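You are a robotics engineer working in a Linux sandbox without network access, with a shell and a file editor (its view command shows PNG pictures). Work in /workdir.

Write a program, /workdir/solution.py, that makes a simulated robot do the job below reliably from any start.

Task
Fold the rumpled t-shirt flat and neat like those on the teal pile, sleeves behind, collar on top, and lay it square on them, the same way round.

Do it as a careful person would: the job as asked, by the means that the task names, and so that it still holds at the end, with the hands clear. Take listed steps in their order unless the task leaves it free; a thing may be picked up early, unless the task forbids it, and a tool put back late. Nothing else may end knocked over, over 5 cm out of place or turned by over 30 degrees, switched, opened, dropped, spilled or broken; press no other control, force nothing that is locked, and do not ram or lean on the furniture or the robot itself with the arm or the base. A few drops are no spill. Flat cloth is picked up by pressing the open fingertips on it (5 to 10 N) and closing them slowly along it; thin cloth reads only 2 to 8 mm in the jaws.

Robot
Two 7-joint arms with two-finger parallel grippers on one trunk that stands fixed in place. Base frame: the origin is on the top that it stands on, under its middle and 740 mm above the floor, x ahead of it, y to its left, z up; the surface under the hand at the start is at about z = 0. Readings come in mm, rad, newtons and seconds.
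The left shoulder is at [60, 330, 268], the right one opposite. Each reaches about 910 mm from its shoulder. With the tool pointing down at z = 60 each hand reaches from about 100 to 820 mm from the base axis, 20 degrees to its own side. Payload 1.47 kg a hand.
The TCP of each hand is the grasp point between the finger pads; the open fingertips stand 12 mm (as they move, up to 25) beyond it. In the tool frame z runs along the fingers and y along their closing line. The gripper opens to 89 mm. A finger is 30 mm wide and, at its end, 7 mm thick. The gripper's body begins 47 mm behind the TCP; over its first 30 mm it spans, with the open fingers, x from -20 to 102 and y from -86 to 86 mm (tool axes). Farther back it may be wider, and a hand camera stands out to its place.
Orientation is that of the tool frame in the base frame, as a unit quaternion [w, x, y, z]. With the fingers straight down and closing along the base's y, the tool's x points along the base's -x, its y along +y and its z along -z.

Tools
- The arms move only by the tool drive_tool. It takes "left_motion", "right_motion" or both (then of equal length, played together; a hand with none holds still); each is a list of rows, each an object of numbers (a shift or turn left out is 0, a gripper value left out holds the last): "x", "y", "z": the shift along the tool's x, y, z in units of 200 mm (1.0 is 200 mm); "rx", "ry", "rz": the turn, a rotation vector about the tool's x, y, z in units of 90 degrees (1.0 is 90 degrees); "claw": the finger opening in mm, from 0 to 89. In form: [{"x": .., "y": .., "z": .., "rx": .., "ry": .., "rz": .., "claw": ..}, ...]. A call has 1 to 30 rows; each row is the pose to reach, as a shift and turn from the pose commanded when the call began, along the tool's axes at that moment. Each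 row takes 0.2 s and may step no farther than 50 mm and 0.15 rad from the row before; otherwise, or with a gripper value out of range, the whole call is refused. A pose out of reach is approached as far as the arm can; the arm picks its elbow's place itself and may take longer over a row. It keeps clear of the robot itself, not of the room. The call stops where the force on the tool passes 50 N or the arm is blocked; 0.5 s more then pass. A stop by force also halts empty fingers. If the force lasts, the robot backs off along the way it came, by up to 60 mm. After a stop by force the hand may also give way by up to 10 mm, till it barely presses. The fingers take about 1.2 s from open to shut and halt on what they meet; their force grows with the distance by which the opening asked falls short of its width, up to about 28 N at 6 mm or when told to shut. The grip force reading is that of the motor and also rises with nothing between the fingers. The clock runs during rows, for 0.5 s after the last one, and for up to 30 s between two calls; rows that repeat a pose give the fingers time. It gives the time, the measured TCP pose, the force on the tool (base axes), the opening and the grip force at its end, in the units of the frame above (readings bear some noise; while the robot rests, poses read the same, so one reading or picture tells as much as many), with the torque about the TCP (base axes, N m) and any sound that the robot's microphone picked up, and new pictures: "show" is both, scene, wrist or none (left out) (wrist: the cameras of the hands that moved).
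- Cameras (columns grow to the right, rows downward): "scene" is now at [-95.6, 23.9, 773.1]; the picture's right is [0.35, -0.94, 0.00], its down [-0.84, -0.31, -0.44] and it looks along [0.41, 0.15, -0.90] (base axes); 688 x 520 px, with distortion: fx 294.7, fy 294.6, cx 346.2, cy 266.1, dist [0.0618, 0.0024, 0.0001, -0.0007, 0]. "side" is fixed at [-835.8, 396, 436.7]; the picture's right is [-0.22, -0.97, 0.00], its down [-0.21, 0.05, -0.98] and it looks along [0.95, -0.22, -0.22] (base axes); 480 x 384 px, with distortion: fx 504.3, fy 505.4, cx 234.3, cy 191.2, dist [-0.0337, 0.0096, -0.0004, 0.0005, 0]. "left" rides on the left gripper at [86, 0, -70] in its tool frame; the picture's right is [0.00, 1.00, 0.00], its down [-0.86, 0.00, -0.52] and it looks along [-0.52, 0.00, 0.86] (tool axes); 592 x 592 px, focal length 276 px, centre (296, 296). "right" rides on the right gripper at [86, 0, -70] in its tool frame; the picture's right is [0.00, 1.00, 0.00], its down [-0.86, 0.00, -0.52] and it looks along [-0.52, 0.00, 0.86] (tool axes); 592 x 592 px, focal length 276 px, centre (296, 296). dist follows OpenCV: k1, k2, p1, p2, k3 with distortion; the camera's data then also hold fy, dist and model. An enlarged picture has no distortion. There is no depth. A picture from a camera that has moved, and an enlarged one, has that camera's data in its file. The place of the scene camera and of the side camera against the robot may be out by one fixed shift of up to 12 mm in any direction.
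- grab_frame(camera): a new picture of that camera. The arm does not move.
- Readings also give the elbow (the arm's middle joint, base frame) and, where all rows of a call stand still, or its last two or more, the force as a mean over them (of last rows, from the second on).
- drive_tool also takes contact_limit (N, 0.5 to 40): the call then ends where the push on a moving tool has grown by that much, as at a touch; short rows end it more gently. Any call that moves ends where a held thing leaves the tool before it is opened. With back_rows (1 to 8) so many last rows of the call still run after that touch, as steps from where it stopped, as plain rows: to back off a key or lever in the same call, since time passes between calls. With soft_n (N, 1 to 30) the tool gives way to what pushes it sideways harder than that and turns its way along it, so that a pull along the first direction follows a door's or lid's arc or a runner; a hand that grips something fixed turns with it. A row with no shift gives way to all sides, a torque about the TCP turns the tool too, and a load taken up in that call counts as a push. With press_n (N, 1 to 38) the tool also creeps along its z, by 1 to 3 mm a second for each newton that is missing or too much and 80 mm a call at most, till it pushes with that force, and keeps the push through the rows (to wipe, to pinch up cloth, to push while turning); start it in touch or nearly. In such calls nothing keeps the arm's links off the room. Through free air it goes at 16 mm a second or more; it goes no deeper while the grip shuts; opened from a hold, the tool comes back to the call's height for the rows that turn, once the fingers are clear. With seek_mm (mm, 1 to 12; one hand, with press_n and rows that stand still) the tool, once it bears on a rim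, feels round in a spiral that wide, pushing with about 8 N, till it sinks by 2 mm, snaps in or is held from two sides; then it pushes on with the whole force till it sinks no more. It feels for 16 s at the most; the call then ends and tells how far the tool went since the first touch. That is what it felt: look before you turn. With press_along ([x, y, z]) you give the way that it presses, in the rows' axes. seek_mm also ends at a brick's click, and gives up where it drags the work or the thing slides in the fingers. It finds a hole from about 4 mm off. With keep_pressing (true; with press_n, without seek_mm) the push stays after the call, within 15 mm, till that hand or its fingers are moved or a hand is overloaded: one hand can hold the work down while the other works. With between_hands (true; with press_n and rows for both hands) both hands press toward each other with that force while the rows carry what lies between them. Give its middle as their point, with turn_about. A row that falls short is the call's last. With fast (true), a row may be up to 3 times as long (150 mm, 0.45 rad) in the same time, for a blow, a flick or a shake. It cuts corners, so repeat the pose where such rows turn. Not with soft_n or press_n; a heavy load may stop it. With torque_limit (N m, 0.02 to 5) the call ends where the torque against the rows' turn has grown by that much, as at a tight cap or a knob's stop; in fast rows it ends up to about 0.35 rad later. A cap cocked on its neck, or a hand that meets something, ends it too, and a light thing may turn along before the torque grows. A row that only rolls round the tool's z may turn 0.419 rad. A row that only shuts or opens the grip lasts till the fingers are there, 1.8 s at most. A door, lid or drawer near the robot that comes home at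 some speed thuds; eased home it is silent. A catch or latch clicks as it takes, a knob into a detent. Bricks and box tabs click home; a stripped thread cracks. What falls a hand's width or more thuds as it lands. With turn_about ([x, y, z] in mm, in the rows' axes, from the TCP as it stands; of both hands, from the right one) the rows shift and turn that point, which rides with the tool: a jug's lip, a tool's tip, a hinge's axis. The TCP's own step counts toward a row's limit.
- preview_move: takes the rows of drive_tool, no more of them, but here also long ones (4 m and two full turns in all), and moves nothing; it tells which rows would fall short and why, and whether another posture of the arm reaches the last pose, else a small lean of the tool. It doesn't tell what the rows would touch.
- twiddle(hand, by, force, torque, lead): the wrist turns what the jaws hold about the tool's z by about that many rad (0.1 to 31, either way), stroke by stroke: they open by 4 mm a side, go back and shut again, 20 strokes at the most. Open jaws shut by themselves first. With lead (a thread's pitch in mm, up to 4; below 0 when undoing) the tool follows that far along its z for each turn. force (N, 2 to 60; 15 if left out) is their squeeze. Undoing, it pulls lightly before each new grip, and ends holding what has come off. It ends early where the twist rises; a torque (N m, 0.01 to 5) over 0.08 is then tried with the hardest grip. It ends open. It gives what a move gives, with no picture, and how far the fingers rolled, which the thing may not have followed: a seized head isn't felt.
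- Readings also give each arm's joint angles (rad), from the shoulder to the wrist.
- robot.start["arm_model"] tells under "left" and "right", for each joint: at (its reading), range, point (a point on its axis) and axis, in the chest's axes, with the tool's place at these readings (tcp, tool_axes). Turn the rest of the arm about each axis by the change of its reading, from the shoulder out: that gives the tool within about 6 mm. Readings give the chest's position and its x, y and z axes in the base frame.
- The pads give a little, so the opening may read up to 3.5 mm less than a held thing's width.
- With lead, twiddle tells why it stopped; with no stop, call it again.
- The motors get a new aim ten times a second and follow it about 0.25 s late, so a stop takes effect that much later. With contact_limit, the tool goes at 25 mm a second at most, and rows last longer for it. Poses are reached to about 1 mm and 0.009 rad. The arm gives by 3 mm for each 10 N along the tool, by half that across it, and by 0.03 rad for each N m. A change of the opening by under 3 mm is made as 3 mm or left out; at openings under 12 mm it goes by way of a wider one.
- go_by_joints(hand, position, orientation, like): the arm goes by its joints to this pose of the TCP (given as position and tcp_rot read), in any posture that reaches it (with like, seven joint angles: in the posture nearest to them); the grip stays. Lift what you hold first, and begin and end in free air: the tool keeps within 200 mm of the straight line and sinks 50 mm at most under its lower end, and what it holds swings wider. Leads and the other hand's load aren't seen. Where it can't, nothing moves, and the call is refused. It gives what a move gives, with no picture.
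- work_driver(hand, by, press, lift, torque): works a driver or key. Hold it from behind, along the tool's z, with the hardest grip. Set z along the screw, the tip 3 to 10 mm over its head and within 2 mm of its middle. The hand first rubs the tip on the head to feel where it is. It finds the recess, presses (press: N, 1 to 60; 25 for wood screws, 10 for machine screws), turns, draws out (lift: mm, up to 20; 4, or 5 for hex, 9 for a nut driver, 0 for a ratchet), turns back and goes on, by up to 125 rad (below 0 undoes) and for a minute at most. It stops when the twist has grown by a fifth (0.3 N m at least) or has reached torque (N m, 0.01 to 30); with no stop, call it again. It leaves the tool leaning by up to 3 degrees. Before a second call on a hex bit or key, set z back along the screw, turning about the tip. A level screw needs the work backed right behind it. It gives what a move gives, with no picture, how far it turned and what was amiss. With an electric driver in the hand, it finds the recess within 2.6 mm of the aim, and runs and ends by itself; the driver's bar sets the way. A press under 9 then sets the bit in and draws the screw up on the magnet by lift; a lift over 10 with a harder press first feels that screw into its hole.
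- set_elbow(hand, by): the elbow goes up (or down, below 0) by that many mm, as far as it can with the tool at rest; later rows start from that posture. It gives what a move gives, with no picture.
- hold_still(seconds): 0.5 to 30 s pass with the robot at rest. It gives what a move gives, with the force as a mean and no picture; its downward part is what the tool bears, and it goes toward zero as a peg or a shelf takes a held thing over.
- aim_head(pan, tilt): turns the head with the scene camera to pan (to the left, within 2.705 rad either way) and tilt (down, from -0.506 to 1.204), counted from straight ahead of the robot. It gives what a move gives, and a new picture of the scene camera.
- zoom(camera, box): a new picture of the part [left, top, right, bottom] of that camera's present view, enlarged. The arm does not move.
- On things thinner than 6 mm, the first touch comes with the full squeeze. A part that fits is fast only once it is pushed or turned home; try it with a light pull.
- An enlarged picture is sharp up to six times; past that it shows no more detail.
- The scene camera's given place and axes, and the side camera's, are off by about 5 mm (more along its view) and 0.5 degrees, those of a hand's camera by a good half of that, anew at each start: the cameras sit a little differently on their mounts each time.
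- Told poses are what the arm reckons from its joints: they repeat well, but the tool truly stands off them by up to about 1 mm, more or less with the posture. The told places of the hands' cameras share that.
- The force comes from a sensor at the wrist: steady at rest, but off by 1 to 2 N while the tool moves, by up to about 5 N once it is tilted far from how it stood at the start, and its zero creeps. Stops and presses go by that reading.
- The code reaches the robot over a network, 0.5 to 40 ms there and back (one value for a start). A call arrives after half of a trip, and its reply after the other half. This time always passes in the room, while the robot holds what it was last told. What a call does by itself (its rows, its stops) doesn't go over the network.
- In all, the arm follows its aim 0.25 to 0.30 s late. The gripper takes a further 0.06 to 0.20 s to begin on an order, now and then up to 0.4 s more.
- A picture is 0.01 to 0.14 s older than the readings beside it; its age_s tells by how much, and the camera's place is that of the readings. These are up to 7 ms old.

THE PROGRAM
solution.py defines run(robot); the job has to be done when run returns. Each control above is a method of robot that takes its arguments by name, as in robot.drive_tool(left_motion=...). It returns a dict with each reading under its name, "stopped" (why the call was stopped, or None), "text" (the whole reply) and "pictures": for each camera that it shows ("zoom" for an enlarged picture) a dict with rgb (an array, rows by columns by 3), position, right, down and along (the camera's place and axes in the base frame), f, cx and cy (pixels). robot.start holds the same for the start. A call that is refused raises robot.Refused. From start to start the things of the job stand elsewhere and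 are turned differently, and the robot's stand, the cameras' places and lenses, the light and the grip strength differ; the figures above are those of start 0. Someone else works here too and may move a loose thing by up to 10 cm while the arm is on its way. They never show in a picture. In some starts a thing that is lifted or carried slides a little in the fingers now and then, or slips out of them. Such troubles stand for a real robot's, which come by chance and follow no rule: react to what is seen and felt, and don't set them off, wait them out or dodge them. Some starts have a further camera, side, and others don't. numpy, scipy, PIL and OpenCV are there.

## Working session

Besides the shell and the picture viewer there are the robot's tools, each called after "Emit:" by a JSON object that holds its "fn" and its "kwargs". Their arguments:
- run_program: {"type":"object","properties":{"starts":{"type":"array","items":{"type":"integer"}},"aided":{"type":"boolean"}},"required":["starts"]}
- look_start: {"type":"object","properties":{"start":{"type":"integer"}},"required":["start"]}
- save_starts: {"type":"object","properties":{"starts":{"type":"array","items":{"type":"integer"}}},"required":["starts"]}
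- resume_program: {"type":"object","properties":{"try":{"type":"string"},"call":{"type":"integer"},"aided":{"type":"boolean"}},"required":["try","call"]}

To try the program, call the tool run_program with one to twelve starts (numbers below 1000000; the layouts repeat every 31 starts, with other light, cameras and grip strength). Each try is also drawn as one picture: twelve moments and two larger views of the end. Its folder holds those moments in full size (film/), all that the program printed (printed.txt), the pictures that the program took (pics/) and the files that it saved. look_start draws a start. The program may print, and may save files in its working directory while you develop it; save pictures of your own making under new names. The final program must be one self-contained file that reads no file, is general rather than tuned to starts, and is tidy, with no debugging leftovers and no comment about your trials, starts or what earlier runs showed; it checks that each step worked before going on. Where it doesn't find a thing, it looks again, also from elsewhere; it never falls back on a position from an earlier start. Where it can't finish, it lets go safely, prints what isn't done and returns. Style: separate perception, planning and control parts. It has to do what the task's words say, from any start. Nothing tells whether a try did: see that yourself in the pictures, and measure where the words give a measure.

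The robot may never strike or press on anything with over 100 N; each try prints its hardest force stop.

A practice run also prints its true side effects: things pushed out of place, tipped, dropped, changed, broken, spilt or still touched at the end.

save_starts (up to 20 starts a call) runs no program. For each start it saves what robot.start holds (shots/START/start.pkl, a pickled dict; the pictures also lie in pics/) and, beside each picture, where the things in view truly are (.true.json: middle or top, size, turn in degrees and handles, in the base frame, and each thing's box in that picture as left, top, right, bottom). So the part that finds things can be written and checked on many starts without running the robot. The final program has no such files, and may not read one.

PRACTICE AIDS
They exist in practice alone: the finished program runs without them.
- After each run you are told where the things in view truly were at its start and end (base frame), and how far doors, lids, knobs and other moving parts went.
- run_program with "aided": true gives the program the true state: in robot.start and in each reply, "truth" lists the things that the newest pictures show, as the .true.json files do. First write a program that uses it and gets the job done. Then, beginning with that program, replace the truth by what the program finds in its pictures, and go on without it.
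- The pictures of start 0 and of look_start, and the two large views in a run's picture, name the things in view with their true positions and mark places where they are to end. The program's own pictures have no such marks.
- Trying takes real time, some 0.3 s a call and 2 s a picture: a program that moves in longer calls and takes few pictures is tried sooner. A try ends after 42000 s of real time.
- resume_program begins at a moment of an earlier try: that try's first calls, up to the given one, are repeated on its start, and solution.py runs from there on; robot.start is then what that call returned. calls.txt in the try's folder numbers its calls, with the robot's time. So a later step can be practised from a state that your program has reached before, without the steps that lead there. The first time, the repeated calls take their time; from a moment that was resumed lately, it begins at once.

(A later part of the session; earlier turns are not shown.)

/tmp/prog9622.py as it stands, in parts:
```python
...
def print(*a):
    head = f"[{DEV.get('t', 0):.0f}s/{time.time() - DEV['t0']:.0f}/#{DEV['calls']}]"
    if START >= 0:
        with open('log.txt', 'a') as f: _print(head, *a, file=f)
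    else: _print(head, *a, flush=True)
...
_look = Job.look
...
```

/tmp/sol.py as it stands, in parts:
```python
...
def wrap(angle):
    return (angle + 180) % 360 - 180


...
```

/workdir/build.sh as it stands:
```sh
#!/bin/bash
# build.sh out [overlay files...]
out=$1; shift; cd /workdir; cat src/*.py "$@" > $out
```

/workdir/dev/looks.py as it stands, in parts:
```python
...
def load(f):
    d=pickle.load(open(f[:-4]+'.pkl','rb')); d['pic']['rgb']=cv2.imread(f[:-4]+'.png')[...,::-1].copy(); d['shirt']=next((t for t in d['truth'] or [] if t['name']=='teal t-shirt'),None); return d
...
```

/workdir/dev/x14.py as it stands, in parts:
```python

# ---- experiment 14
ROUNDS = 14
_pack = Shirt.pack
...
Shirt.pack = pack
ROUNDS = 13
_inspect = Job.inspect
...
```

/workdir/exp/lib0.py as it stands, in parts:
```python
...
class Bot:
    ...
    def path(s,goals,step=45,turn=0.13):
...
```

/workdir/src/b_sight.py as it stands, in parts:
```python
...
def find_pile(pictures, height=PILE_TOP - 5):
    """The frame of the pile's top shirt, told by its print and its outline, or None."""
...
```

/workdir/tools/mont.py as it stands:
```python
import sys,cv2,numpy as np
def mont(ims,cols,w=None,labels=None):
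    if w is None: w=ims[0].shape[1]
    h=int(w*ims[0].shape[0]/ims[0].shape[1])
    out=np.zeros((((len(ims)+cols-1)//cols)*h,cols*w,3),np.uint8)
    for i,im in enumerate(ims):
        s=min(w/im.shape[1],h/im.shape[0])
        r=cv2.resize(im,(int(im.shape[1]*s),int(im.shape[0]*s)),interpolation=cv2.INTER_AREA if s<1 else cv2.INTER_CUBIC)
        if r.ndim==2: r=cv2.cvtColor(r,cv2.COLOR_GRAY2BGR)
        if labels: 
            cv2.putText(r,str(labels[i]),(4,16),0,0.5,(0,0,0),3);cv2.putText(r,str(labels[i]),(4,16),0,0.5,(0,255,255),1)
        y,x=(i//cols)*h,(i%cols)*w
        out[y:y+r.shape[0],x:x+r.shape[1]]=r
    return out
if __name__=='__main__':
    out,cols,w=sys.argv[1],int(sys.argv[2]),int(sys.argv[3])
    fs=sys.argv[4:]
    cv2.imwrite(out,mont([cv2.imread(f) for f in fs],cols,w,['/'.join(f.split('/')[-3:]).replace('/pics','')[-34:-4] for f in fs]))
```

```bash
cd /workdir; cat src/d_errands.py
```

```text
# ============================================================= planning: the errands

LEVEL = (-24, 0, 24)
UPRIGHT = dict(roll=(0, 0, 0), pitch=LEVEL)
SITES_TRIED = 12
FARTHEST = 560      # for cloth that both hands are to pick up again

# How far beyond the table's edge the lower end of the open shirt is set down, by (held at
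# the shoulders, front up).  The print must stay in view; a face-down shirt is taken by that end.
OVERHANG = {(True, True): 150, (False, True): 65, (True, False): 0, (False, False): -45}

# The hand camera's place, and the middle of its view beside the fingers, in the tool's axes.
CAMERA, CLEAR_VIEW, LOOK_HEIGHT = vec(86, 0, -70), vec(-0.23, 0, 0.973), 480

# Zigzags as (offset from the pack's middle, height of the fingertips).  Cloth that is
# lowered as fast as it is moved sideways lies down where it touches, and turns where
# the hands turn.
HALVING = [(-112, 265), (-102, 228), (100, 12)]
STACKING = [(81, 380), (61, 330), (-109, 160), (-19, 92), (71, 14)]
SIDE_PINCHES = (44, -96)    # along the pack
SIDE_LINE = 90              # across it
SIDE_PATS = (-75, -10, 55)  # along the folded shirt


@dataclass
class Errand:
    """Pinch the cloth, carry it and lay it down.

    A landing is a list of stops: it starts with the cloth hanging, and its last two
    take the opened hands away.  If widest is set, the cloth is first drawn taut.  The
    collar comes to lie to the left (1) or right (-1) of the landing's heading.
    """
    name: str
    hands: tuple
    pinch: Stop
    opening: float
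    landings: callable
    widest: float = 0
    collar: int = 0
    landing: list = None
    plan: Plan = None

    def collar_heading(self):
        return self.landing[0].heading + 90 * self.collar

    def held_line(self):
        """Points on the table along the line at which the cloth is let go."""
        return np.linspace(*(self.landing[-3].tip(h)[:2] for h in HANDS))


def stop_at(frame, across, height, gap=0, **lean):
    return Stop(raised(frame.world((0, across)), height), frame.heading, gap, **lean)


def uncrossed(heading):
    """A heading from the right hand to the left, counted so that a turn never crosses the arms."""
    return 90 + wrap(heading - 90)


def pair_pinches(places):
    """The ways to pinch two places at once: (stop, index of the left hand's place)."""
    ways = [(uncrossed(heading_of(places[i] - places[1 - i])), i) for i in (0, 1)]
    return [(Stop(raised(places.mean(0), 0), heading, norm(places[0] - places[1]), **UPRIGHT), i)
            for heading, i in sorted(ways, key=lambda way: abs(way[0] - 90)) if abs(heading - 90) < 140]


def zigzag(frame, sense, base, gap, path, least_roll):
    """A landing along a path that counts to the frame's left (sense 1) or right (-1)."""
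    *turns, (end, low) = path
    trailing = tuple(sorted(-sense * roll for roll in (least_roll, 33, 45)))
    return [stop_at(frame, sense * across, base + height, gap, pitch=LEVEL) for across, height in turns] + [
        stop_at(frame, sense * end, base + low, gap, roll=trailing, pitch=LEVEL),
        stop_at(frame, sense * (end + 20), base + low + 55, gap, roll=trailing, pitch=LEVEL),
        stop_at(frame, sense * end, base + 180, max(gap, 220))]


def drag(site, gap, hang, depth):
    """A landing that sets the cloth's lower edge down up to so far beyond the site, and draws the rest to it.

    What finds no room is heaped under the hands.
    """
    depth, top = min(depth, hang - 15), hang + 20
    path = [(-depth, top), (0, max(top - 1.08 * depth, 30)), (0, 25), (0, 80), (-25, 180)]
    return [stop_at(site, across, height, gap) for across, height in path]


def berth_for(pile):
    """The nearest place at which both hands reach a pile that stands too far to one side."""
    across, y = toward(pile.heading + 90), np.copysign(390, pile.origin[1])
    x = pile.origin[0] + (y - pile.origin[1]) * across[0] / across[1]
    return Frame(vec(np.clip(x, 280, 340), y), pile.heading)


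class Planner:
    """Finds places on the table for each errand, and routes there that the arms can go."""

    def __init__(self, postures, table, pile):
        self.postures, self.pile, self.pack_sites = postures, pile, {}
        self.sides = [(hand, side) for hand in HANDS for side in (1, -1)
                      if self.can(self.stacking(hand, side))]
        self.berth = pile if self.sides else berth_for(pile)
        self.open_side = -1 if pile.origin[1] > 0 else 1
        self.reserved = hull_mask(np.r_[pile_points(pile, 15), pile_points(self.berth, 15)])
        free = ~self.reserved
        feet = [(arm.shoulder, 70) for arm in postures.arms.values()] + [(ball, 50) for ball in MAST[-3:]]
        for centre, radius in feet:
            free &= norm(GRID - centre[:2]) > radius
        self.clear = depth_inside(free & (GRID[..., 0] < ROOM_X[1]))
        self.room = depth_inside(free & table & (GRID[..., 0] < FARTHEST))

    def can(self, route, hands=HANDS):
        return self.postures.plan(route, hands, self.postures.rest, self.pile)

    def sites(self, footprint, fringe, headings, forward, apart=35):
        """Frames with the footprint on the free table, the handiest first.

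        The fringe may hang over the table's edge, but not lie on anything.
        """
        centres, found, tried = rectangle((140, 520), (-520, 520), 20), [], []
        for heading in headings:
            room, clear = (sample(layer, centres[:, None] + Frame(vec(0, 0), heading).world(spots)).min(1)
                           for layer, spots in ((self.room, footprint), (self.clear, fringe)))
            cost = (np.abs(centres - (forward, 0)) @ (1.3, 1) + 2 * abs(abs(heading) - 90)
                    - 3 * np.minimum(clear, 25))
            fits = (room > 0) & (clear > 0)
            found += [(c, Frame(centre, heading)) for c, centre in zip(cost[fits], centres[fits])]
        for _, site in sorted(found, key=lambda f: f[0]):
            if all(site.heading != t.heading or norm(site.origin - t.origin) > apart for t in tried):
                tried.append(site)
                yield site

    def within_reach(self, places):
        """Whether places on the table are neither too near to a shoulder nor too far from one."""
        apart = np.array([norm(places - arm.shoulder[:2]) for arm in self.postures.arms.values()])
        return 140 < apart.min() and apart.max() < 900

    def pick(self, pinch, hands):
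        """The stops down to a pinch, or None if the hands can't get there."""
        fingers = [Frame(pinch.tip(h)[:2], pinch.heading).world(rectangle((-5, 5), (-25, 25))) for h in hands]
        if pinch.centre[2] == 0 and not sample(self.clear, np.array(fingers)).all():
            return None
        above = Stop(pinch.centre + (0, 0, 170), pinch.heading, pinch.gap and max(pinch.gap, 200), (-30, 0, 30))
        stops = [above, replace(pinch, centre=pinch.centre + (0, 0, 70), roll=(-15, 0, 15)),
                 replace(pinch, centre=pinch.centre + (0, 0, 15))]
        return stops if self.can(stops, hands) else None

    def settle(self, errand):
        """The errand with the first landing that can be planned, or None."""
        pinch, pick = errand.pinch, self.pick(errand.pinch, errand.hands)
        landings = errand.landings(max(pinch.gap, 0.9 * errand.widest)) if pick else []
        for landing in itertools.islice(landings, SITES_TRIED):
            hover = replace(landing[0], gap=pinch.gap)
            lift = replace(hover, centre=raised(pinch.centre, min(hover.centre[2], 330)), heading=pinch.heading)
            plan = self.can(pick + [lift, hover] + landing, errand.hands)
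            if plan and all(self.postures.swings(end, self.postures.rest) is not None
                            for end in (plan.first, plan.last)):
                return replace(errand, landing=landing, plan=plan)
        return None

    def resettle(self, errand, gap, joints, hang=None, front_up=False):
        """The errand planned on for the hands' true gap and the length that hangs, or None."""
        same = [replace(stop, gap=gap) for stop in errand.landing]
        site = Frame(same[-3].centre[:2], same[-3].heading)
        depth = norm(same[0].centre[:2] - site.origin)
        overhang = OVERHANG[errand.collar > 0, bool(front_up)]
        fitted = [drag(site, gap, hang, depth + overhang * share) for share in (1, 0.7, 0.4, 0)] if hang else []
        for landing in itertools.islice(itertools.chain(fitted, [same], errand.landings(gap)), SITES_TRIED):
            plan = self.postures.plan(same[:1] + landing, errand.hands, joints, self.pile, errand.plan.flips)
            if plan:
                return replace(errand, landing=landing, plan=plan)
        return None

    # ------------------------------------------------------------------- landings

    def trails(self, heading, outward, way):
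        """Landings that lay cloth out in a line behind the tip by which it hangs from one hand."""
        line = rectangle((-225, 235), (-75, 75))
        for site in self.sites(line, np.r_[line, rectangle((-280, 280), (-40, 40))], way * vec(90, 70, 110), 320):
            yield [Stop(raised(site.world((along, 0)), height), heading + wrap(2 * (site.heading - outward)) / 2)
                   for along, height in ((-270, 550), (225, 25), (225, 80), (225, 180))]

    def drags(self, gap, hang, width):
        """Landings that draw the cloth toward the robot, the long and handy ones first."""
        found = []
        for depth in np.arange(hang - 15, 180, -20):
            sites = self.sites(rectangle((-gap / 2, gap / 2), (35 - depth, 10)),
                               rectangle((-width / 2, width / 2), (-depth, 35)), (90, 75, 105), 260)
            found += [(abs(site.origin[1]) + 2 * abs(site.heading - 90) - 3 * depth, drag(site, gap, hang, depth))
                      for site in itertools.islice(sites, 5)]
        return filter(self.can, (landing for _, landing in sorted(found, key=lambda f: f[0])))

    def halvings(self, gap, collar):
        """Landings that halve the shirt where it can be stacked from, first those that allow for a skew."""
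        body = rectangle((-125, 125), (-105, 105))
        whole = np.r_[rectangle((-160, 160), (-112, 112)), rectangle((-200, 200), (-50, 50))]
        sites = [site for site in self.sites(body, whole, range(0, 181, 15), 330, 25)
                 if self.within_reach(site.world(body))]
        sites = [site for k, site in enumerate(sites)
                 if sum(site.heading == other.heading for other in sites[:k]) < SITES_TRIED]
        for skews, site in itertools.product(((5, -5), (0,)), sites):
            landing, heading = zigzag(site, -collar, 0, gap, HALVING, 0), site.heading + 90 * collar
            if all(self.stackable(*site.origin, heading + skew) for skew in skews) and self.can(landing):
                yield landing

    def stackable(self, *pose):
        """Whether a pack at (x, y, heading) can be stacked."""
        if pose not in self.pack_sites:
            self.pack_sites[pose] = self.stack(Frame(vec(*pose[:2]), pose[2])) is not None
        return self.pack_sites[pose]

    def stacking(self, collar_hand, side):
        """The landing on the pile for a pack held at its left (side 1) or right (-1)."""
        ahead = SIDE[collar_hand]
        frame = Frame(self.pile.world((np.mean(SIDE_PINCHES) + 3, 0)), uncrossed(self.pile.heading + 90 - 90 * ahead))
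        return zigzag(frame, side * ahead, PILE_TOP, np.ptp(SIDE_PINCHES), STACKING, 15)

    @staticmethod
    def side_pinch(pack, collar_hand, side):
        return Stop(raised(pack.world((np.mean(SIDE_PINCHES), side * SIDE_LINE)), 0),
                    uncrossed(pack.heading + 90 - 90 * SIDE[collar_hand]), np.ptp(SIDE_PINCHES), **UPRIGHT)

    # -------------------------------------------------------------------- errands

    def draw_out(self, place, heading, way, height=0, opening=50):
        """Hang the shirt from one point and lay it out in a line, to the left (way 1) or right (-1) if it can be."""
        def errand(way, hand, turned):
            return Errand("draw out", (hand,), Stop(raised(place, height), turned, **UPRIGHT), opening,
                          lambda _: self.trails(turned, heading, way))
        hands = sorted(HANDS, key=lambda h: SIDE[h] * (self.pile.origin[1] - 0.3 * place[1]))
        return first_of(self.settle(errand(*choice))
                        for choice in itertools.product((way, -way), hands, heading + vec(0, 45, -45, 90)))

    def take_off(self):
        """Lift the shirt off the pile by its top layer, so that it falls open."""
        return self.draw_out(self.pile.origin, self.pile.heading, self.open_side, PILE_TOP + 25, 30)

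    def spread(self, ends):
        """Hold the shirt taut by its ends and lay what hangs between them out flat."""
        return first_of(self.settle(Errand("spread", HANDS, pinch, 45, lambda gap: self.drags(gap, 300, gap + 70),
                                           SLEEVE_SPAN)) for pinch, _ in pair_pinches(ends))

    def lay(self, places, by_hem):
        """Hold the shirt by its hem or its shoulders and lay it out open."""
        hang, widest, collar = (BODY_LENGTH, BODY_WIDTH, -1) if by_hem else (BODY_LENGTH - 15, SHOULDER_SPAN + 35, 1)
        return first_of(self.settle(Errand("lay", HANDS, pinch, 45, lambda gap: self.drags(gap, hang, 390),
                                           widest, collar)) for pinch, _ in pair_pinches(places))

    def halve(self, fold):
        """Lift the open shirt by its fold line and lay it down with the lower half underneath."""
        def errand(pinch, collar):
            return Errand("halve", HANDS, pinch, 45, lambda gap: self.halvings(gap, collar), FOLD_SPAN + 25, collar)
        return first_of(self.settle(errand(pinch, 1 if left_place else -1))
                        for pinch, left_place in pair_pinches(fold.world([(0, FOLD_SPAN / 2), (0, -FOLD_SPAN / 2)])))

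    def turn(self, pack):
        """Lift the halved shirt by its fold and lay it down so that it can be stacked."""
        return self.halve(Frame(pack.world((9 - PACK_LENGTH / 2, 0)), pack.heading))

    def stack(self, pack):
        """Hold the halved shirt along one side and lay it on the pile with both sides under."""
        return first_of(self.settle(Errand("stack", HANDS, self.side_pinch(pack, *way), 45,
                                           lambda _, way=way: [self.stacking(*way)])) for way in self.sides)

    def pats(self):
        """Plans that bring a hand down on each side fold of the stacked shirt; every second stop is low."""
        hands = sorted(HANDS, key=lambda h: -SIDE[h] * self.pile.origin[1])
        for across in (72, -72):
            path = [(along, height) for along in SIDE_PATS for height in (65, 22)] + [(SIDE_PATS[-1], 130)]
            path[0] = (SIDE_PATS[0], 130)
            route = [Stop(raised(self.pile.world((along, across)), PILE_TOP + height), self.pile.heading + 90,
                          roll=(-15, 0, 15), pitch=LEVEL) for along, height in path]
            yield first_of(self.can(route, (hand,)) for hand in hands)

    def push(self, start, end):
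        """A plan that slides the pile along one of its axes by open fingers at its foot, or None."""
        line, length = Frame(start, heading_of(end - start)), norm(end - start)
        behind = np.abs(toward(line.heading - self.pile.heading)) @ (PACK_LENGTH, PACK_WIDTH) / 2 + 6
        path = [(-50, 180), (-50, 60), (-35, 3), (length, 3), (length - 30, 12), (length - 50, 180)]
        route = [Stop(raised(line.world((along - behind, 0)), height), line.heading, 0, (-15, 0, 15), (-24, -24, 0))
                 for along, height in path]
        return self.postures.plan(route, ("left" if start[1] > 0 else "right",), self.postures.rest, None)

    def pushes(self, start, end):
        """The pushes that take the pile from one place to another, around the arm's foot."""
        ahead, aside = Frame(start, self.pile.heading).local(end)[:, None] * self.pile.axes()
        corner = max(start + ahead, start + aside,
                     key=lambda c: min(norm(c - arm.shoulder[:2]) for arm in self.postures.arms.values()))
        return filter(None, (self.push(a, b) for a, b in ((start, corner), (corner, end)) if norm(b - a) > 15))


def first_of(candidates):
    return next((c for c in candidates if c is not None), None)


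def plan_look(postures, place):
    """A hand and the joint angles of both arms for looking down on a place, or None."""
    turns = np.array(list(itertools.product(range(-180, 180, 30), range(-30, 31, 15), range(-36, 13, 12))))
    tool, found = tool_axes(*turns.T, 0), []
    sight = tool @ CLEAR_VIEW
    tcp = raised(place, 0) + sight * LOOK_HEIGHT / sight[:, 2:] - tool @ CAMERA
    slant = np.degrees(np.arccos(np.minimum(-sight[:, 2], 1)))
    for hand, away in itertools.product(HANDS, (postures.rest, postures.aside)):
        arm, other = postures.arms[hand], postures.arms[OTHER[hand]].balls(away[OTHER[hand]][None])
        q, miss = arm.reach(tcp, tool)
        balls = arm.balls(q)
        in_view = np.maximum(260 - norm(balls[:, :HAND.start, :2] - place), 0) * (balls[:, :HAND.start, 2] < 400)
        cost = (postures.discomfort(hand, q, balls) + crowding(mutual_gaps(balls, other)[:, 0]) + (slant / 6) ** 2
                + 3 * np.abs(np.sin(np.radians(turns[:, 0]))) + np.abs(turns[:, 0]) / 60 + in_view.sum(1) / 100
                + 3 * (away is postures.aside) - SIDE[hand] * place[1] / 150 + 1e4 * (miss > 1))
        found += [(cost[k], hand, {**away, hand: q[k]}) for k in np.argsort(cost)[:3] if cost[k] < 1e3]
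    return first_of((hand, joints) for _, hand, joints in sorted(found, key=lambda f: f[0])
                    if postures.swings(postures.rest, joints) is not None)
```

```bash
cd /workdir; cat src/e_control.py; cat dev/runmock.py
```

```text
# ========================================================================= control

HOLDING = 0.8       # least opening with cloth in the jaws
TWO_LAYERS = 5.3    # and with both layers of the halved shirt
PUSHING = 70        # opening for sliding the pile
PATTING = 32        # and for pressing folds
STRETCH = 0.9       # newtons for each mm by which taut cloth is stretched


class Mishap(Exception):
    """A step did not go as planned; the next look decides how to go on."""


class Body:
    """Moves the robot and keeps its latest readings."""

    def __init__(self, robot, postures):
        self.robot, self.postures, self.now = robot, postures, dict(robot.start)
        self.head = np.array(robot.start["pictures"]["scene"]["position"])

    def call(self, tool, **arguments):
        try:
            reply = getattr(self.robot, tool)(**arguments)
        except self.robot.Refused as refusal:
            raise Mishap(f"{tool} was refused: {refusal}") from refusal
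        self.now.update(reply)
        return reply

    def joints(self):
        return {h: np.array(self.now[h + "_joint angles"]) for h in HANDS}

    def pose(self, hand):
        turn = Rotation.from_quat(np.roll(self.now[hand + "_tcp_rot"], -1))
        return np.array(self.now[hand + "_position"]), turn.as_matrix()

    def tip(self, hand):
        tcp, tool = self.pose(hand)
        return tcp + FINGERTIP * tool[:, 2]

    def holds(self, hand):
        return HOLDING < self.now[hand + "_opening"] < 20

    def picture(self, hand):
        return self.call("grab_frame", camera=hand)["pictures"][hand]

    def row(self, hand, pose, claw):
        tcp, tool = self.pose(hand)
        shift = tool.T @ (pose[0] - tcp) / 200
        turn = Rotation.from_matrix(tool.T @ pose[1]).as_rotvec() / (np.pi / 2)
        row = dict(zip(("x", "y", "z", "rx", "ry", "rz"), np.r_[shift, turn].tolist()))
        return row if claw is None else {**row, "claw": claw}

    def rows_through(self, goals, stride):
        starts = [{h: self.pose(h) for h in goals[0]}] + goals
        return [row for a, b in zip(starts, goals) for row in rows_between(a, b, stride)]

    def drive(self, goals, stride=47, claw=None, **options):
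        """Move through the poses; returns why the robot stopped early, if it did."""
        rows = self.rows_through(goals, stride)
        motions = {h + "_motion": [self.row(h, row[h], claw) for row in rows[:30]] for h in goals[0]}
        stopped = self.call("drive_tool", **motions, **options)["stopped"]
        return stopped if stopped or len(rows) <= 30 else self.drive(rows[30:], stride, claw, **options)

    def follow(self, goals, stride=47, claw=None):
        """Move through the poses with the elbows kept up, and make sure of arriving."""
        if all(norm(self.pose(h)[0] - tcp) < 2 and np.allclose(self.pose(h)[1], tool, atol=0.03)
               for goal in goals for h, (tcp, tool) in goal.items()):
            return
        rows = self.rows_through(goals, stride)
        while rows:
            count = self.postures.rows_till_sag(rows, self.joints())
            stopped = self.drive(rows[:count], stride, claw)
            if stopped or any(norm(self.pose(h)[0] - tcp) > 15 for h, (tcp, _) in rows[count - 1].items()):
                raise Mishap(stopped or "an arm fell short")
            for hand in goals[0]:
                if self.postures.sagged(hand, self.joints()[hand], 0.75):
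                    self.call("set_elbow", hand=hand, by=150)
            rows = rows[count:]

    def shifted(self, shifts):
        return [{h: (self.pose(h)[0] + shift, self.pose(h)[1]) for h, shift in shifts.items()}]

    def grip(self, hands, openings, **options):
        self.call("drive_tool", **{h + "_motion": [{"claw": float(w)} for w in openings] for h in hands}, **options)

    def assume(self, joints):
        """Take both empty hands to these postures."""
        swings = first_of(self.postures.swings(self.joints(), joints, gap) for gap in (SAFE_GAP - 5, 3))
        if swings is None:
            raise Mishap("the arms have no clear way")
        for hand, goal in swings:
            self.swing(hand, goal)

    def swing(self, hand, goal):
        """Go to a posture by the joints, or by rows along the same way if the robot finds none."""
        tcps, tools = self.postures.arms[hand].forward(np.linspace(self.joints()[hand], goal, 9)[1:])[:2]
        try:
            stopped = self.call("go_by_joints", hand=hand, position=tcps[-1].tolist(), like=goal.tolist(),
                                orientation=np.roll(Rotation.from_matrix(tools[-1]).as_quat(), 1).tolist())["stopped"]
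        except Mishap:
            stopped = self.follow([{hand: pose} for pose in zip(tcps, tools)])
        if stopped:
            raise Mishap(stopped)

    def glance(self, point):
        """A picture from the head, turned toward a point."""
        sight = point - self.head
        return self.call("aim_head", pan=np.radians(heading_of(sight)).item(),
                         tilt=min(np.arctan2(-sight[2], norm(sight[:2])).item(), 1.2))["pictures"]["scene"]

    def pinch(self, hands, opening, force=7):
        """Press the fingertips on the cloth and close them slowly along it."""
        self.grip(hands, [opening] * 7 + list(opening * vec(0.75, 0.5, 0.25, 0)), press_n=force)
        for _ in range(2):
            for hand in hands:
                if self.now[hand + "_opening"] > 12:
                    self.grip([hand], self.now[hand + "_opening"] * vec(0.5, 0), press_n=force)
        self.check_hold(hands)

    def take_both_layers(self, hands):
        """Pinch again, wider and harder, with each hand that has only the upper layer."""
        for opening in (56, 66):
            thin = [h for h in hands if self.now[h + "_opening"] < TWO_LAYERS]
            if thin:
                self.grip(thin, [opening])
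                self.pinch(thin, opening, 10)

    def check_hold(self, hands):
        if not all(self.holds(h) for h in hands):
            raise Mishap("a hand has no cloth")

    def tauten(self, widest):
        """Move the hands apart till the cloth pulls, then ease it; returns their gap."""
        line = self.tip("left") - self.tip("right")
        if widest > norm(line):
            self.drive(self.shifted({h: SIDE[h] * unit(line) * (widest - norm(line)) / 2 for h in HANDS}),
                       4.5, contact_limit=3)
        pull = np.mean([-SIDE[h] * unit(line) @ self.now[h + "_contact_force"] for h in HANDS])
        if pull > 1.5:
            self.follow(self.shifted({h: -SIDE[h] * unit(line) * (pull / STRETCH + 4) / 2 for h in HANDS}))
        return norm(self.tip("left") - self.tip("right"))

    def let_go(self):
        """Open the hands that are shut, low over the table if they can get there, and raise them."""
        hands = [h for h in HANDS if self.now[h + "_opening"] < 20]
        back = min(0, 360 - max([self.tip(h)[0] for h in hands], default=0))
        for height, pull in ((100, back), (100, 0), (200, 0)):
            down = self.shifted({h: vec(pull, 0, min(height - self.tip(h)[2], 0)) for h in hands})
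            if any(self.holds(h) for h in hands) and self.postures.track(down, self.joints())[0]:
                self.drive(down)
                break
        if hands:
            self.grip(hands, [50])
        up = {h: vec(0, 0, 170 - self.tip(h)[2]) for h in HANDS if self.tip(h)[2] < 160}
        if up:
            self.drive(self.shifted(up))


# ========================================================================= the job

ROUNDS = 38
LAST_REFOLDING = 20     # errands after which a shirt on the pile is left as it lies
MOST_MISSES = 7     # in a row, before the job is given up
MOST_LAYS = 4       # in a row, before the shirt is drawn out anew


class Job:
    """Looks, chooses the errand that brings the shirt nearest to done, and runs it."""

    def __init__(self, robot):
        self.postures = Postures(robot.start)
        self.body = Body(robot, self.postures)
        self.table = self.planner = self.place = self.home = None
        self.done, self.misses, self.faults, self.unchecked = [], 0, [], False

    def look(self, place):
        """A picture from above a place."""
        found = plan_look(self.postures, place[:2] + 25 * min(self.misses, 2) * toward(130 * self.misses))
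        if found is None:
            raise Mishap("there is no pose to look from")
        hand, joints = found
        self.body.assume(joints)
        if self.body.now[hand + "_opening"] < 80:
            self.body.grip([hand], [89])
        return self.body.picture(hand)

    def sweep(self):
        """Pictures of the table from more and more places."""
        for place in ((340, 330), (340, -330)):
            yield self.look(place)
        for place in ((300, 0), (260, 560), (260, -560), (450, 200), (450, -200)):
            if self.table is None or sample(self.table, place):
                yield self.look(place)

    def survey(self):
        """Find the table and the pile."""
        pictures = []
        for picture in self.sweep():
            pictures.append(picture)
            if len(pictures) > 1:
                self.table = find_table(View(pictures, 0))
                pile = first_of(find_pile([p]) for p in pictures[::-1])
                if pile and self.table is not None and self.measure_pile(pile.origin):
                    return
        raise Mishap("the pile was not found")

    def measure_pile(self, place):
        """Take the pile's place from straight above; returns whether it was found."""
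        pile = find_pile([self.look(place)])
        if pile and norm(pile.origin - place) > 40:
            pile = find_pile([self.look(pile.origin)])
        if pile:
            self.planner = Planner(self.postures, self.table, pile)
        return pile is not None

    def find_shirt(self):
        """The loose shirt seen from above, or None if it is not on the table."""
        def spot(pictures):
            if View(pictures, PILE_TOP - 5).bare(pile_points(self.planner.pile, -25)):
                self.survey()
            return Shirt.find(pictures, self.table, self.planner.pile)

        first = [] if self.place is None else [self.look(self.place)]
        for picture in itertools.chain(first, self.sweep()):
            shirt, pictures = spot([picture]), [picture]
            if shirt and norm(shirt.middle - picture["position"][:2]) > 150:
                pictures = [self.look(shirt.middle)]
                shirt = spot(pictures)
            if shirt and len(shirt.hidden()) > 0.05 * len(shirt.outline.points):
                shirt = spot(pictures + [self.look(shirt.hidden().mean(0))])
            if shirt:
                return shirt
        return None

    def just_did(self, name):
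        return bool(self.done) and self.done[-1].name == name

    def lays_in_a_row(self):
        return len(list(itertools.takewhile(lambda errand: errand.name == "lay", self.done[::-1])))

    def options(self, shirt):
        """The errands that would help, best first; None for those that can't be planned."""
        last = self.done[-1] if self.done else None
        body = shirt.body(last.collar_heading()) if self.just_did("lay") and shirt.area > HALF_OPEN else None
        hem_far = body is not None and toward(body.heading)[0] < 0
        if self.misses < 3:
            if self.just_did("halve"):
                yield self.for_pack(shirt.pack(last.collar_heading()))
            elif body:
                yield self.for_open_shirt(shirt, body, hem_far)
            elif shirt.area > HALF_OPEN and self.lays_in_a_row() < MOST_LAYS:
                yield from self.for_half_open_shirt(shirt)
        # The shoulders will show at the sleeve's end of the line, and both hands reach its inner end.
        way = -1 if last is None else self.planner.open_side * (1 if hem_far else -1)
        if self.just_did("draw out"):
            ends = np.array([shirt.inward(end, 18 + 8 * self.misses)[0] for end in shirt.ends()])
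            way = -np.sign((last.landing[1].centre - last.landing[0].centre)[1])
            if norm(ends[0] - ends[1]) > 335 and self.misses < 2:
                yield self.planner.spread(ends)
        tips = shirt.tips(last and last.held_line(), way)
        for k in range(len(tips)):
            yield self.planner.draw_out(*shirt.inward(tips[(k + self.misses) % len(tips)], 18), way)

    def for_half_open_shirt(self, shirt):
        """Lay it out by its shoulders or hem; a hem that is out of reach is drawn out by its corner."""
        shoulders, hem = shirt.shoulders(), shirt.hem()
        if shoulders is not None:
            yield self.planner.lay(shoulders, False)
        elif hem is not None:
            yield self.planner.lay(hem, True)
            yield self.planner.draw_out(*shirt.inward(shirt.outline.nearest(hem[0]), 18), self.planner.open_side)

    def for_open_shirt(self, shirt, body, hem_far):
        """Halve it if it lies flat and front up, or else turn it over by its far end."""
        fold = shirt.fold_line(body)
        if fold:
            return self.planner.halve(fold)
        places = shirt.end_places(body, *((-1, HEM_SPAN) if hem_far else (1, SHOULDER_SPAN)))
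        return None if places is None or self.lays_in_a_row() >= MOST_LAYS else self.planner.lay(places, hem_far)

    def for_pack(self, pack):
        """Stack it, or move it to where it can be stacked from."""
        if pack and self.measure_pile(self.planner.pile.origin):
            return self.planner.stack(pack) or self.planner.turn(pack)
        return None

    def adjust(self, errand):
        """Draw the hanging shirt taut, and fit the landing to how it hangs."""
        body, hang = self.body, ()
        gap = body.tauten(errand.widest)
        body.check_hold(HANDS)
        if errand.name == "lay":
            left, right = body.tip("left"), body.tip("right")
            hang = hanging(body.glance((left + right) / 2 - (0, 0, 200)), left, right)
        errand = self.planner.resettle(errand, gap, body.joints(), *hang)
        if errand is None:
            raise Mishap("there is no way to lay the shirt down")
        return errand

    def carry_out(self, errand, shirt):
        body, hands = self.body, errand.hands
        above, near, down, lift, hover = errand.plan.legs[:5]
        body.assume(errand.plan.first)
        if shirt and View([body.picture(h) for h in hands], 4).bare(shirt.core):
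            raise Mishap("the shirt has been moved")
        body.follow(above + near + down, 40, errand.opening)
        body.pinch(hands, errand.opening)
        if errand.name == "stack":
            body.take_both_layers(hands)
        body.follow(lift + hover)
        body.check_hold(hands)
        if errand.widest:
            errand = self.adjust(errand)
        self.place = (errand.landing[0].centre + errand.landing[-3].centre)[:2] / 2
        *lay, withdraw, rise = errand.plan.legs[-len(errand.landing):]
        for leg in lay:
            body.follow(leg, 28 if errand.name in ("halve", "stack") else 40)
            body.check_hold(hands)
        body.grip(hands, [28 if errand.name == "stack" else 40])
        self.done.append(errand)
        self.unchecked = errand.name == "stack"
        body.follow(withdraw + rise, 30)
        if errand.name == "stack":
            self.pat()

    def slide_pile(self, start, end):
        for plan in self.planner.pushes(start, end):
            self.body.assume(plan.first)
            self.body.follow(sum(plan.legs, []), 20, PUSHING)

    def fetch_pile(self):
        """Slide the pile to where both hands reach it; it will go back a little clearer of the arm's foot."""
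        pile, berth = self.planner.pile, self.planner.berth
        if self.home is None:
            self.home = pile.origin + (0, np.copysign(20, pile.origin[1]))
        self.slide_pile(pile.origin, berth.origin)
        if not self.measure_pile(berth.origin):
            self.survey()

    def restore_pile(self):
        """Slide the pile back if it was fetched; returns whether it is in its place."""
        if self.home is None:
            return True
        between = (self.home + self.planner.pile.origin) / 2
        cells = Stack(self.look(between), between).cells
        if cells is None:
            raise Mishap("the pile is not to be seen")
        if norm(cells.mean(0) - self.home) < 20:
            return True
        self.slide_pile(cells.mean(0), self.home)
        return False

    def pat(self):
        """Press the side folds of the stacked shirt flat."""
        for plan in filter(None, self.planner.pats()):
            self.body.assume(plan.first)
            for k, leg in enumerate(plan.legs):
                self.body.follow(leg, 30, PATTING)
                if k % 2:
                    self.body.grip(plan.flips, [PATTING] * 5, press_n=4)

    def inspect(self):
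        """Look at the shirt on the pile; returns whether it is to stay as it lies."""
        pile = self.planner.pile
        self.faults, self.unchecked = Stack(self.look(pile.origin), pile.origin).faults(pile), False
        if self.faults and len(self.done) <= LAST_REFOLDING:
            print("The shirt has to be folded again:", " and ".join(self.faults))
            return False
        return True

    def advance(self):
        """Take the next step; returns whether the folding is over."""
        if self.planner is None:
            self.survey()
        if self.unchecked:
            return self.inspect()
        shirt = None if self.just_did("stack") and not self.misses else self.find_shirt()
        if shirt and not self.planner.sides and not self.planner.reserved[shirt.region].any():
            self.fetch_pile()
            return False
        errand = first_of(self.options(shirt)) if shirt else self.planner.take_off()
        if errand is None:
            raise Mishap("no way was found to take hold of the shirt")
        self.carry_out(errand, shirt)
        self.misses = 0
        return False

    def persist(self, step, tries):
        """Repeat a step till it reports success; returns whether it did."""
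        self.misses = 0
        for _ in range(tries):
            try:
                if step():
                    return True
            except Mishap as mishap:
                print("A step went wrong:", mishap)
                self.misses += 1
                with contextlib.suppress(Mishap):
                    self.body.let_go()
                if self.misses == MOST_MISSES:
                    break
        return False


def run(robot):
    job = Job(robot)
    if not job.persist(job.advance, ROUNDS):
        print("Not done: the shirt does not lie folded on the pile.")
    elif job.faults:
        print("Not done: the shirt is not neat;", " and ".join(job.faults))
    else:
        print("The shirt lies folded on the pile.")
    if not job.persist(job.restore_pile, 4):
        print("Not done: the pile is not back in its place.")

import sys,os,time,subprocess,traceback; os.environ['OMP_NUM_THREADS']='1'; sys.path[:0]=['/workdir/sim']
from mock import *; import ctl
def load(extra=()):
    import types,glob
    m=types.ModuleType('prog'); sys.modules['prog']=m
    src=''.join(open(f).read() for f in sorted(glob.glob('/workdir/src/*.py'))+list(extra))
    open(f'/tmp/prog{os.getpid()}.py','w').write(src); exec(compile(src,f'/tmp/prog{os.getpid()}.py','exec'),m.__dict__); return m
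if __name__=='__main__':
    start=int(sys.argv[1]); kw=eval('dict('+(sys.argv[2] if len(sys.argv)>2 else '')+')')
    P=load(["/workdir/dev/overlay.py"]+sys.argv[3:]); P.ROUNDS=kw.pop('rounds',8); kw.pop('cheat',0)
    P.PILE_OUTLINE=[(99,0),(103,30),(114,56),(100,94),(-114,94),(-114,0)]; P.NECK_OUTLINE=[(0,0),(4,30),(15,56),(-17,146)]
    m=Mock(start,aided=True,**{'lg':13,**kw}); m.check=lambda:None; d=f'/tmp/mock{start}'; os.system(f'rm -rf {d}; mkdir {d}'); P.DEV['dir']=d; P.DEV['hook']=lambda tag:m.shot(tag)
    _l=P.Job.options
    def options(self,shirt): m.shot('look',True); return _l(self,shirt)
    P.Job.options=options
    try: P.run(m)
    except BaseException: traceback.print_exc()
    m.shot('end',True); print(m.score()); m.save(f'/workdir/view/m{start}.png',8,250)
```

```bash
cd /workdir; python - <<'E'
s=open('dev/x14.py').read()
i=s.index('ROUNDS = 13')
s=s[:i].replace('experiment 14','experiment 15').replace('ROUNDS = 14','ROUNDS = 13')
open('dev/x15.py','w').write(s)
E
cat dev/x15.py; cat dev/starts.py; (time timeout 560 python dev/runmock.py 16 "rounds=5,lg=20,state=ctl.flat((400,100),0,True)" ) > /tmp/m16.log 2>&1 &
cd /workdir; ./build.sh /tmp/sol.py; time timeout 500 python dev/starts.py; wait; cat /tmp/m16.log | cut -c1-220
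```

```text
# ---- experiment 15
ROUNDS = 13
_pack = Shirt.pack
def pack(self, heading):
    r = _pack(self, heading); fold = straight_line(self.outline.facing(heading + 180), 120)
    if fold is None: print('      no fold edge'); return r
    frame = Frame(fold.origin, heading + wrap(2 * (fold.heading - 90 - heading)) / 2)
    middle, cells = self.print_in(frame), frame.local(self.cells)
    if middle is None: return r
    length = cells[np.abs(cells[:, 1] - middle[1]) < 70, 0].max()
    pack = Frame(frame.world((length / 2, middle[1])), frame.heading); t = true_shirt()
    print(f'      PACK {brief(pack)} length {length:.0f} print {middle[0]:.0f}', t and ('neck', brief(pack.local(np.array(t['neck']))), 'own', brief(pack.local(np.array(t['own_corners'])))))
    return r
Shirt.pack = pack
import sys, pickle, numpy as np
sys.path.insert(0,'/tmp'); import importlib, sol
from sol import *
for s in range(40):
    st = pickle.load(open(f'/workdir/shots/{s}/start.pkl','rb'))
    P = Postures(st); j = {h: np.array(st[h+'_joint angles']) for h in HANDS}
    L,R = (P.arms[h].balls(j[h][None]) for h in HANDS)
    sw = P.swings(j, P.rest)
    print(s, 'own', own_gap(L).round(), own_gap(R).round(), 'mut', mutual_gaps(L,R).round(), 'pos', np.round(st['left_position']), np.round(st['right_position']), 'sw', None if sw is None else len(sw))
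0 own [42.] [58.] mut [[273.]] pos [346. 369. 344.] [500.   4. 336.] sw 3
1 own [116.] [120.] mut [[242.]] pos [375. 111. 304.] [ 438. -229.  329.] sw 5
2 own [92.] [113.] mut [[340.]] pos [426. 346. 305.] [380. -94. 363.] sw 2
3 own [135.] [101.] mut [[237.]] pos [391. -25. 364.] [ 388. -447.  346.] sw 3
4 own [107.] [99.] mut [[185.]] pos [366. 138. 343.] [ 361. -153.  334.] sw 2
5 own [96.] [126.] mut [[287.]] pos [462. -29. 338.] [ 412. -490.  258.] sw 3
6 own [129.] [121.] mut [[182.]] pos [319. -30. 365.] [ 398. -503.  292.] sw 3
7 own [125.] [134.] mut [[257.]] pos [433. 483. 352.] [390.  32. 329.] sw 3
8 own [96.] [119.] mut [[280.]] pos [462. -30. 274.] [ 403. -458.  275.] sw 3
9 own [132.] [116.] mut [[213.]] pos [385. -73. 307.] [ 386. -511.  313.] sw 3
10 own [98.] [126.] mut [[276.]] pos [459. -55. 234.] [ 415. -488.  285.] sw 3
11 own [65.] [133.] mut [[250.]] pos [343. 478. 365.] [387.  59. 292.] sw 3
12 own [132.] [103.] mut [[217.]] pos [385. -74. 305.] [ 376. -480.  357.] sw 3
13 own [35.] [96.] mut [[292.]] pos [334. 416. 352.] [462.  31. 295.] sw 3
14 own [104.] [102.] mut [[245.]] pos [454. -89. 288.] [ 384. -455.  352.] sw 3
15 own [95.] [73.] mut [[294.]] pos [462. -15. 325.] [ 371. -427.  328.] sw 3
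16 own [96.] [111.] mut [[308.]] pos [462. -26. 293.] [ 378. -533.  290.] sw 3
17 own [96.] [118.] mut [[304.]] pos [463. -12. 339.] [ 440. -466.  295.] sw 3
18 own [96.] [36.] mut [[292.]] pos [461. -34. 235.] [ 326. -401.  360.] sw 3
19 own [123.] [121.] mut [[211.]] pos [433. 164. 300.] [ 438. -151.  256.] sw 2
20 own [121.] [134.] mut [[251.]] pos [421. 461. 362.] [390.  33. 324.] sw 3
21 own [133.] [31.] mut [[233.]] pos [387. -61. 290.] [ 293. -422.  304.] sw 3
22 own [95.] [126.] mut [[308.]] pos [463.  13. 282.] [ 427. -478.  300.] sw 3
23 own [132.] [106.] mut [[202.]] pos [384. -76. 338.] [ 398. -438.  326.] sw 3
24 own [127.] [121.] mut [[186.]] pos [320. -25. 365.] [ 398. -502.  296.] sw 3
25 own [95.] [117.] mut [[287.]] pos [462.  -0. 282.] [ 441. -465.  264.] sw 3
26 own [120.] [134.] mut [[259.]] pos [423. 481. 258.] [389.  49. 343.] sw 3
27 own [133.] [118.] mut [[213.]] pos [386. -64. 336.] [ 439. -485.  298.] sw 3
28 own [114.] [124.] mut [[209.]] pos [380.  94. 301.] [ 408. -219.  296.] sw 2
29 own [132.] [42.] mut [[212.]] pos [318. -36. 364.] [ 331. -409.  363.] sw 3
30 own [62.] [97.] mut [[291.]] pos [349. 438. 331.] [461.  42. 262.] sw 3
31 own [64.] [99.] mut [[291.]] pos [339. 454. 355.] [459.  60. 262.] sw 3
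32 own [93.] [86.] mut [[307.]] pos [412. 209. 288.] [ 341. -193.  357.] sw 2
33 own [124.] [100.] mut [[194.]] pos [433. 233. 310.] [458. -63. 259.] sw 3
34 own [95.] [87.] mut [[205.]] pos [463. -10. 257.] [ 357. -295.  320.] sw None
35 own [80.] [117.] mut [[225.]] pos [352. 171. 336.] [ 442. -140.  257.] sw 2
36 own [31.] [110.] mut [[235.]] pos [527.  28. 317.] [ 371. -407.  356.] sw 5
37 own [128.] [84.] mut [[196.]] pos [319. -29. 365.] [ 372. -454.  359.] sw 3
38 own [104.] [95.] mut [[341.]] pos [402. 485. 281.] [463.   1. 324.] sw 3
39 own [103.] [121.] mut [[264.]] pos [455. -86. 263.] [ 398. -502.  307.] sw 3
[30s/21/#21] A step went wrong: the pile was not found
[63s/32/#43] A step went wrong: the pile was not found
[97s/39/#67] pile False []
[97s/39/#67] A step went wrong: the pile was not found
[126s/47/#87] A step went wrong: the pile was not found
[158s/56/#110] A step went wrong: the pile was not found
[158s/56/#110] Not done: the shirt does not lie folded on the pile.
{'x': (-261, 64), 'y': (-212, 30), 'z': (-106, 4), 'neck': [-139.0, -204.0, -90.0]}

real	0m56.201s
user	0m55.269s
sys	0m2.398s
real	0m3.059s
user	0m2.778s
sys	0m0.160s
```

```bash
cd /workdir; cat dev/looks.py; ls runs | tail -5; ls runs/016* | head -30; ls /tmp/mock16 | head; ls dev
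```

```text
"""looks.py out cols run starts... : top-down maps of every look that preceded an errand"""
import sys,glob,pickle,os,re; os.environ['OMP_NUM_THREADS']='1'; sys.path[:0]=['/workdir/tools']
exec(''.join(open(f).read() for f in sorted(glob.glob('/workdir/src/*.py'))))
from mont import mont
def load(f):
    d=pickle.load(open(f[:-4]+'.pkl','rb')); d['pic']['rgb']=cv2.imread(f[:-4]+'.png')[...,::-1].copy(); d['shirt']=next((t for t in d['truth'] or [] if t['name']=='teal t-shirt'),None); return d
def topdown(d,c=None,half=(230,300),mm=2,z=4,marks=True):
    t=d['shirt']; c=np.array(t['centre'][:2]) if c is None else c
    g=c-np.moveaxis(np.indices((int(2*half[0]/mm),int(2*half[1]/mm))),0,-1)*mm+half
    im=cv2.remap(d['pic']['rgb'][...,::-1],pixels(d['pic'],raised(g,z)).astype(np.float32),None,cv2.INTER_LINEAR)
    if t and marks:
        for p,col in zip(t['own_corners']+[t['neck']],[(255,255,255)]*2+[(0,160,255)]*2+[(0,0,255)]):
            q=(c+half-p[:2])/mm; cv2.circle(im,(int(q[1]),int(q[0])),3,col,-1 if p[2]<6 else 1)
    return im
if __name__=='__main__':
    out,cols,run=sys.argv[1:4]; ims=[];lab=[]
    for s in sys.argv[4:]:
        fs=sorted(glob.glob(f'/workdir/runs/{run}_start{s}/[0-9]*.png')); last='start'
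        for f,g in zip(fs,fs[1:]+['']):
            if 'look' in f and 'look' not in g:
                d=load(f)
                if d['shirt']: ims.append(topdown(d)); lab.append(f"{s}/{os.path.basename(f)[:3]} {last}")
            elif 'scene' in f: last=os.path.basename(f)[4:].split('_')[0]
    cv2.imwrite(out,mont(ims,int(cols),ims[0].shape[1],lab))
016_start51
016_start56
016_start57
016_start61
016_start62
runs/016_start135:
001_look.pkl
001_look.png
002_look.pkl
002_look.png
003_look.pkl
003_look.png
004_look.pkl
004_look.png
005_look.pkl
005_look.png
006_look.pkl
006_look.png
007_look.pkl
007_look.png
008_look.pkl
008_look.png
009_look.pkl
009_look.png
010_look.pkl
010_look.png
011_hang.pkl
011_hang.png
012_look.pkl
012_look.png
013_look.pkl
013_look.png
014_halve_scene.pkl
014_halve_scene.png
015_halve_scene.pkl
001_look.pkl
001_look.png
002_look.pkl
002_look.png
003_look.pkl
003_look.png
004_look.pkl
004_look.png
005_look.pkl
005_look.png
__pycache__
an1.py
an2.py
an3.py
arm.py
cal1.py
cal2.py
cover.py
feas.py
feas2.py
final.py
hemreach.py
log.sh
looks.py
model.py
overlay.py
packs.py
plan1.py
rolls.py
runmock.py
s34.py
starts.py
states.py
sub.py
why2.py
why3.py
why4.py
why5.py
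why6.py
why7.py
whyfail.py
x10.py
x11.py
x12.py
x13.py
x14.py
x15.py
```

```bash
cd /workdir; cat > dev/pilecheck.py <<'E'
import sys; sys.argv=sys.argv[:1]+sys.argv[1:]
exec(open('/workdir/dev/looks.py').read().split("if __name__")[0])
for run in sys.argv[1:]:
  for dd in sorted(glob.glob(f'/workdir/runs/{run}_start*')):
    out=[]
    for f in sorted(glob.glob(dd+'/00[1-3]_look.png')):
        d=load(f); p=find_pile([d['pic']]); t=[t for t in d['truth'] or [] if t['name'].startswith('folded')]
        out.append(None if p is None else ((p.origin-np.array(t[-1]['centre'][:2])).round().tolist(), round(float(wrap(p.heading-t[-1]['yaw']-90)),1)) if t else 'x')
    print(dd[-9:],out)
E
python dev/pilecheck.py 016 015; python - <<'E'
import sys; sys.path[:0]=['/workdir/tools']
from mont import mont; import cv2,glob
cv2.imwrite('/workdir/view/a.png',mont([cv2.imread(f) for f in sorted(glob.glob('/tmp/mock16/*.png'))[:4]],4,350))
E
```

```text
_start135 [([4.0, -5.0], 0.6), None, ([-3.0, -13.0], 2.9)]
6_start34 [([2.0, 12.0], 3.7), 'x', ([1.0, -4.0], 3.4)]
6_start35 [([-3.0, -15.0], 2.6), None, ([-3.0, -14.0], 2.6)]
6_start37 ['x', 'x', ([1.0, -7.0], 3.6)]
6_start45 [None, 'x', ([-3.0, 3.0], 3.9)]
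6_start47 ['x', 'x', ([2.0, -13.0], 2.9)]
6_start50 [None, ([4.0, 3.0], 2.9), ([2.0, 1.0], 2.9)]
6_start51 ['x', None, ([2.0, -5.0], 3.3)]
6_start56 [([6.0, -10.0], 2.6), ([9.0, -32.0], -2.7), ([2.0, -9.0], 2.6)]
6_start57 [None, ([1.0, 2.0], 0.4), ([2.0, 7.0], 3.4)]
6_start61 [([-2.0, -11.0], 3.1), None, ([-2.0, -15.0], 2.8)]
6_start62 [None, None, ([1.0, 6.0], 3.6)]
15_start2 []
```

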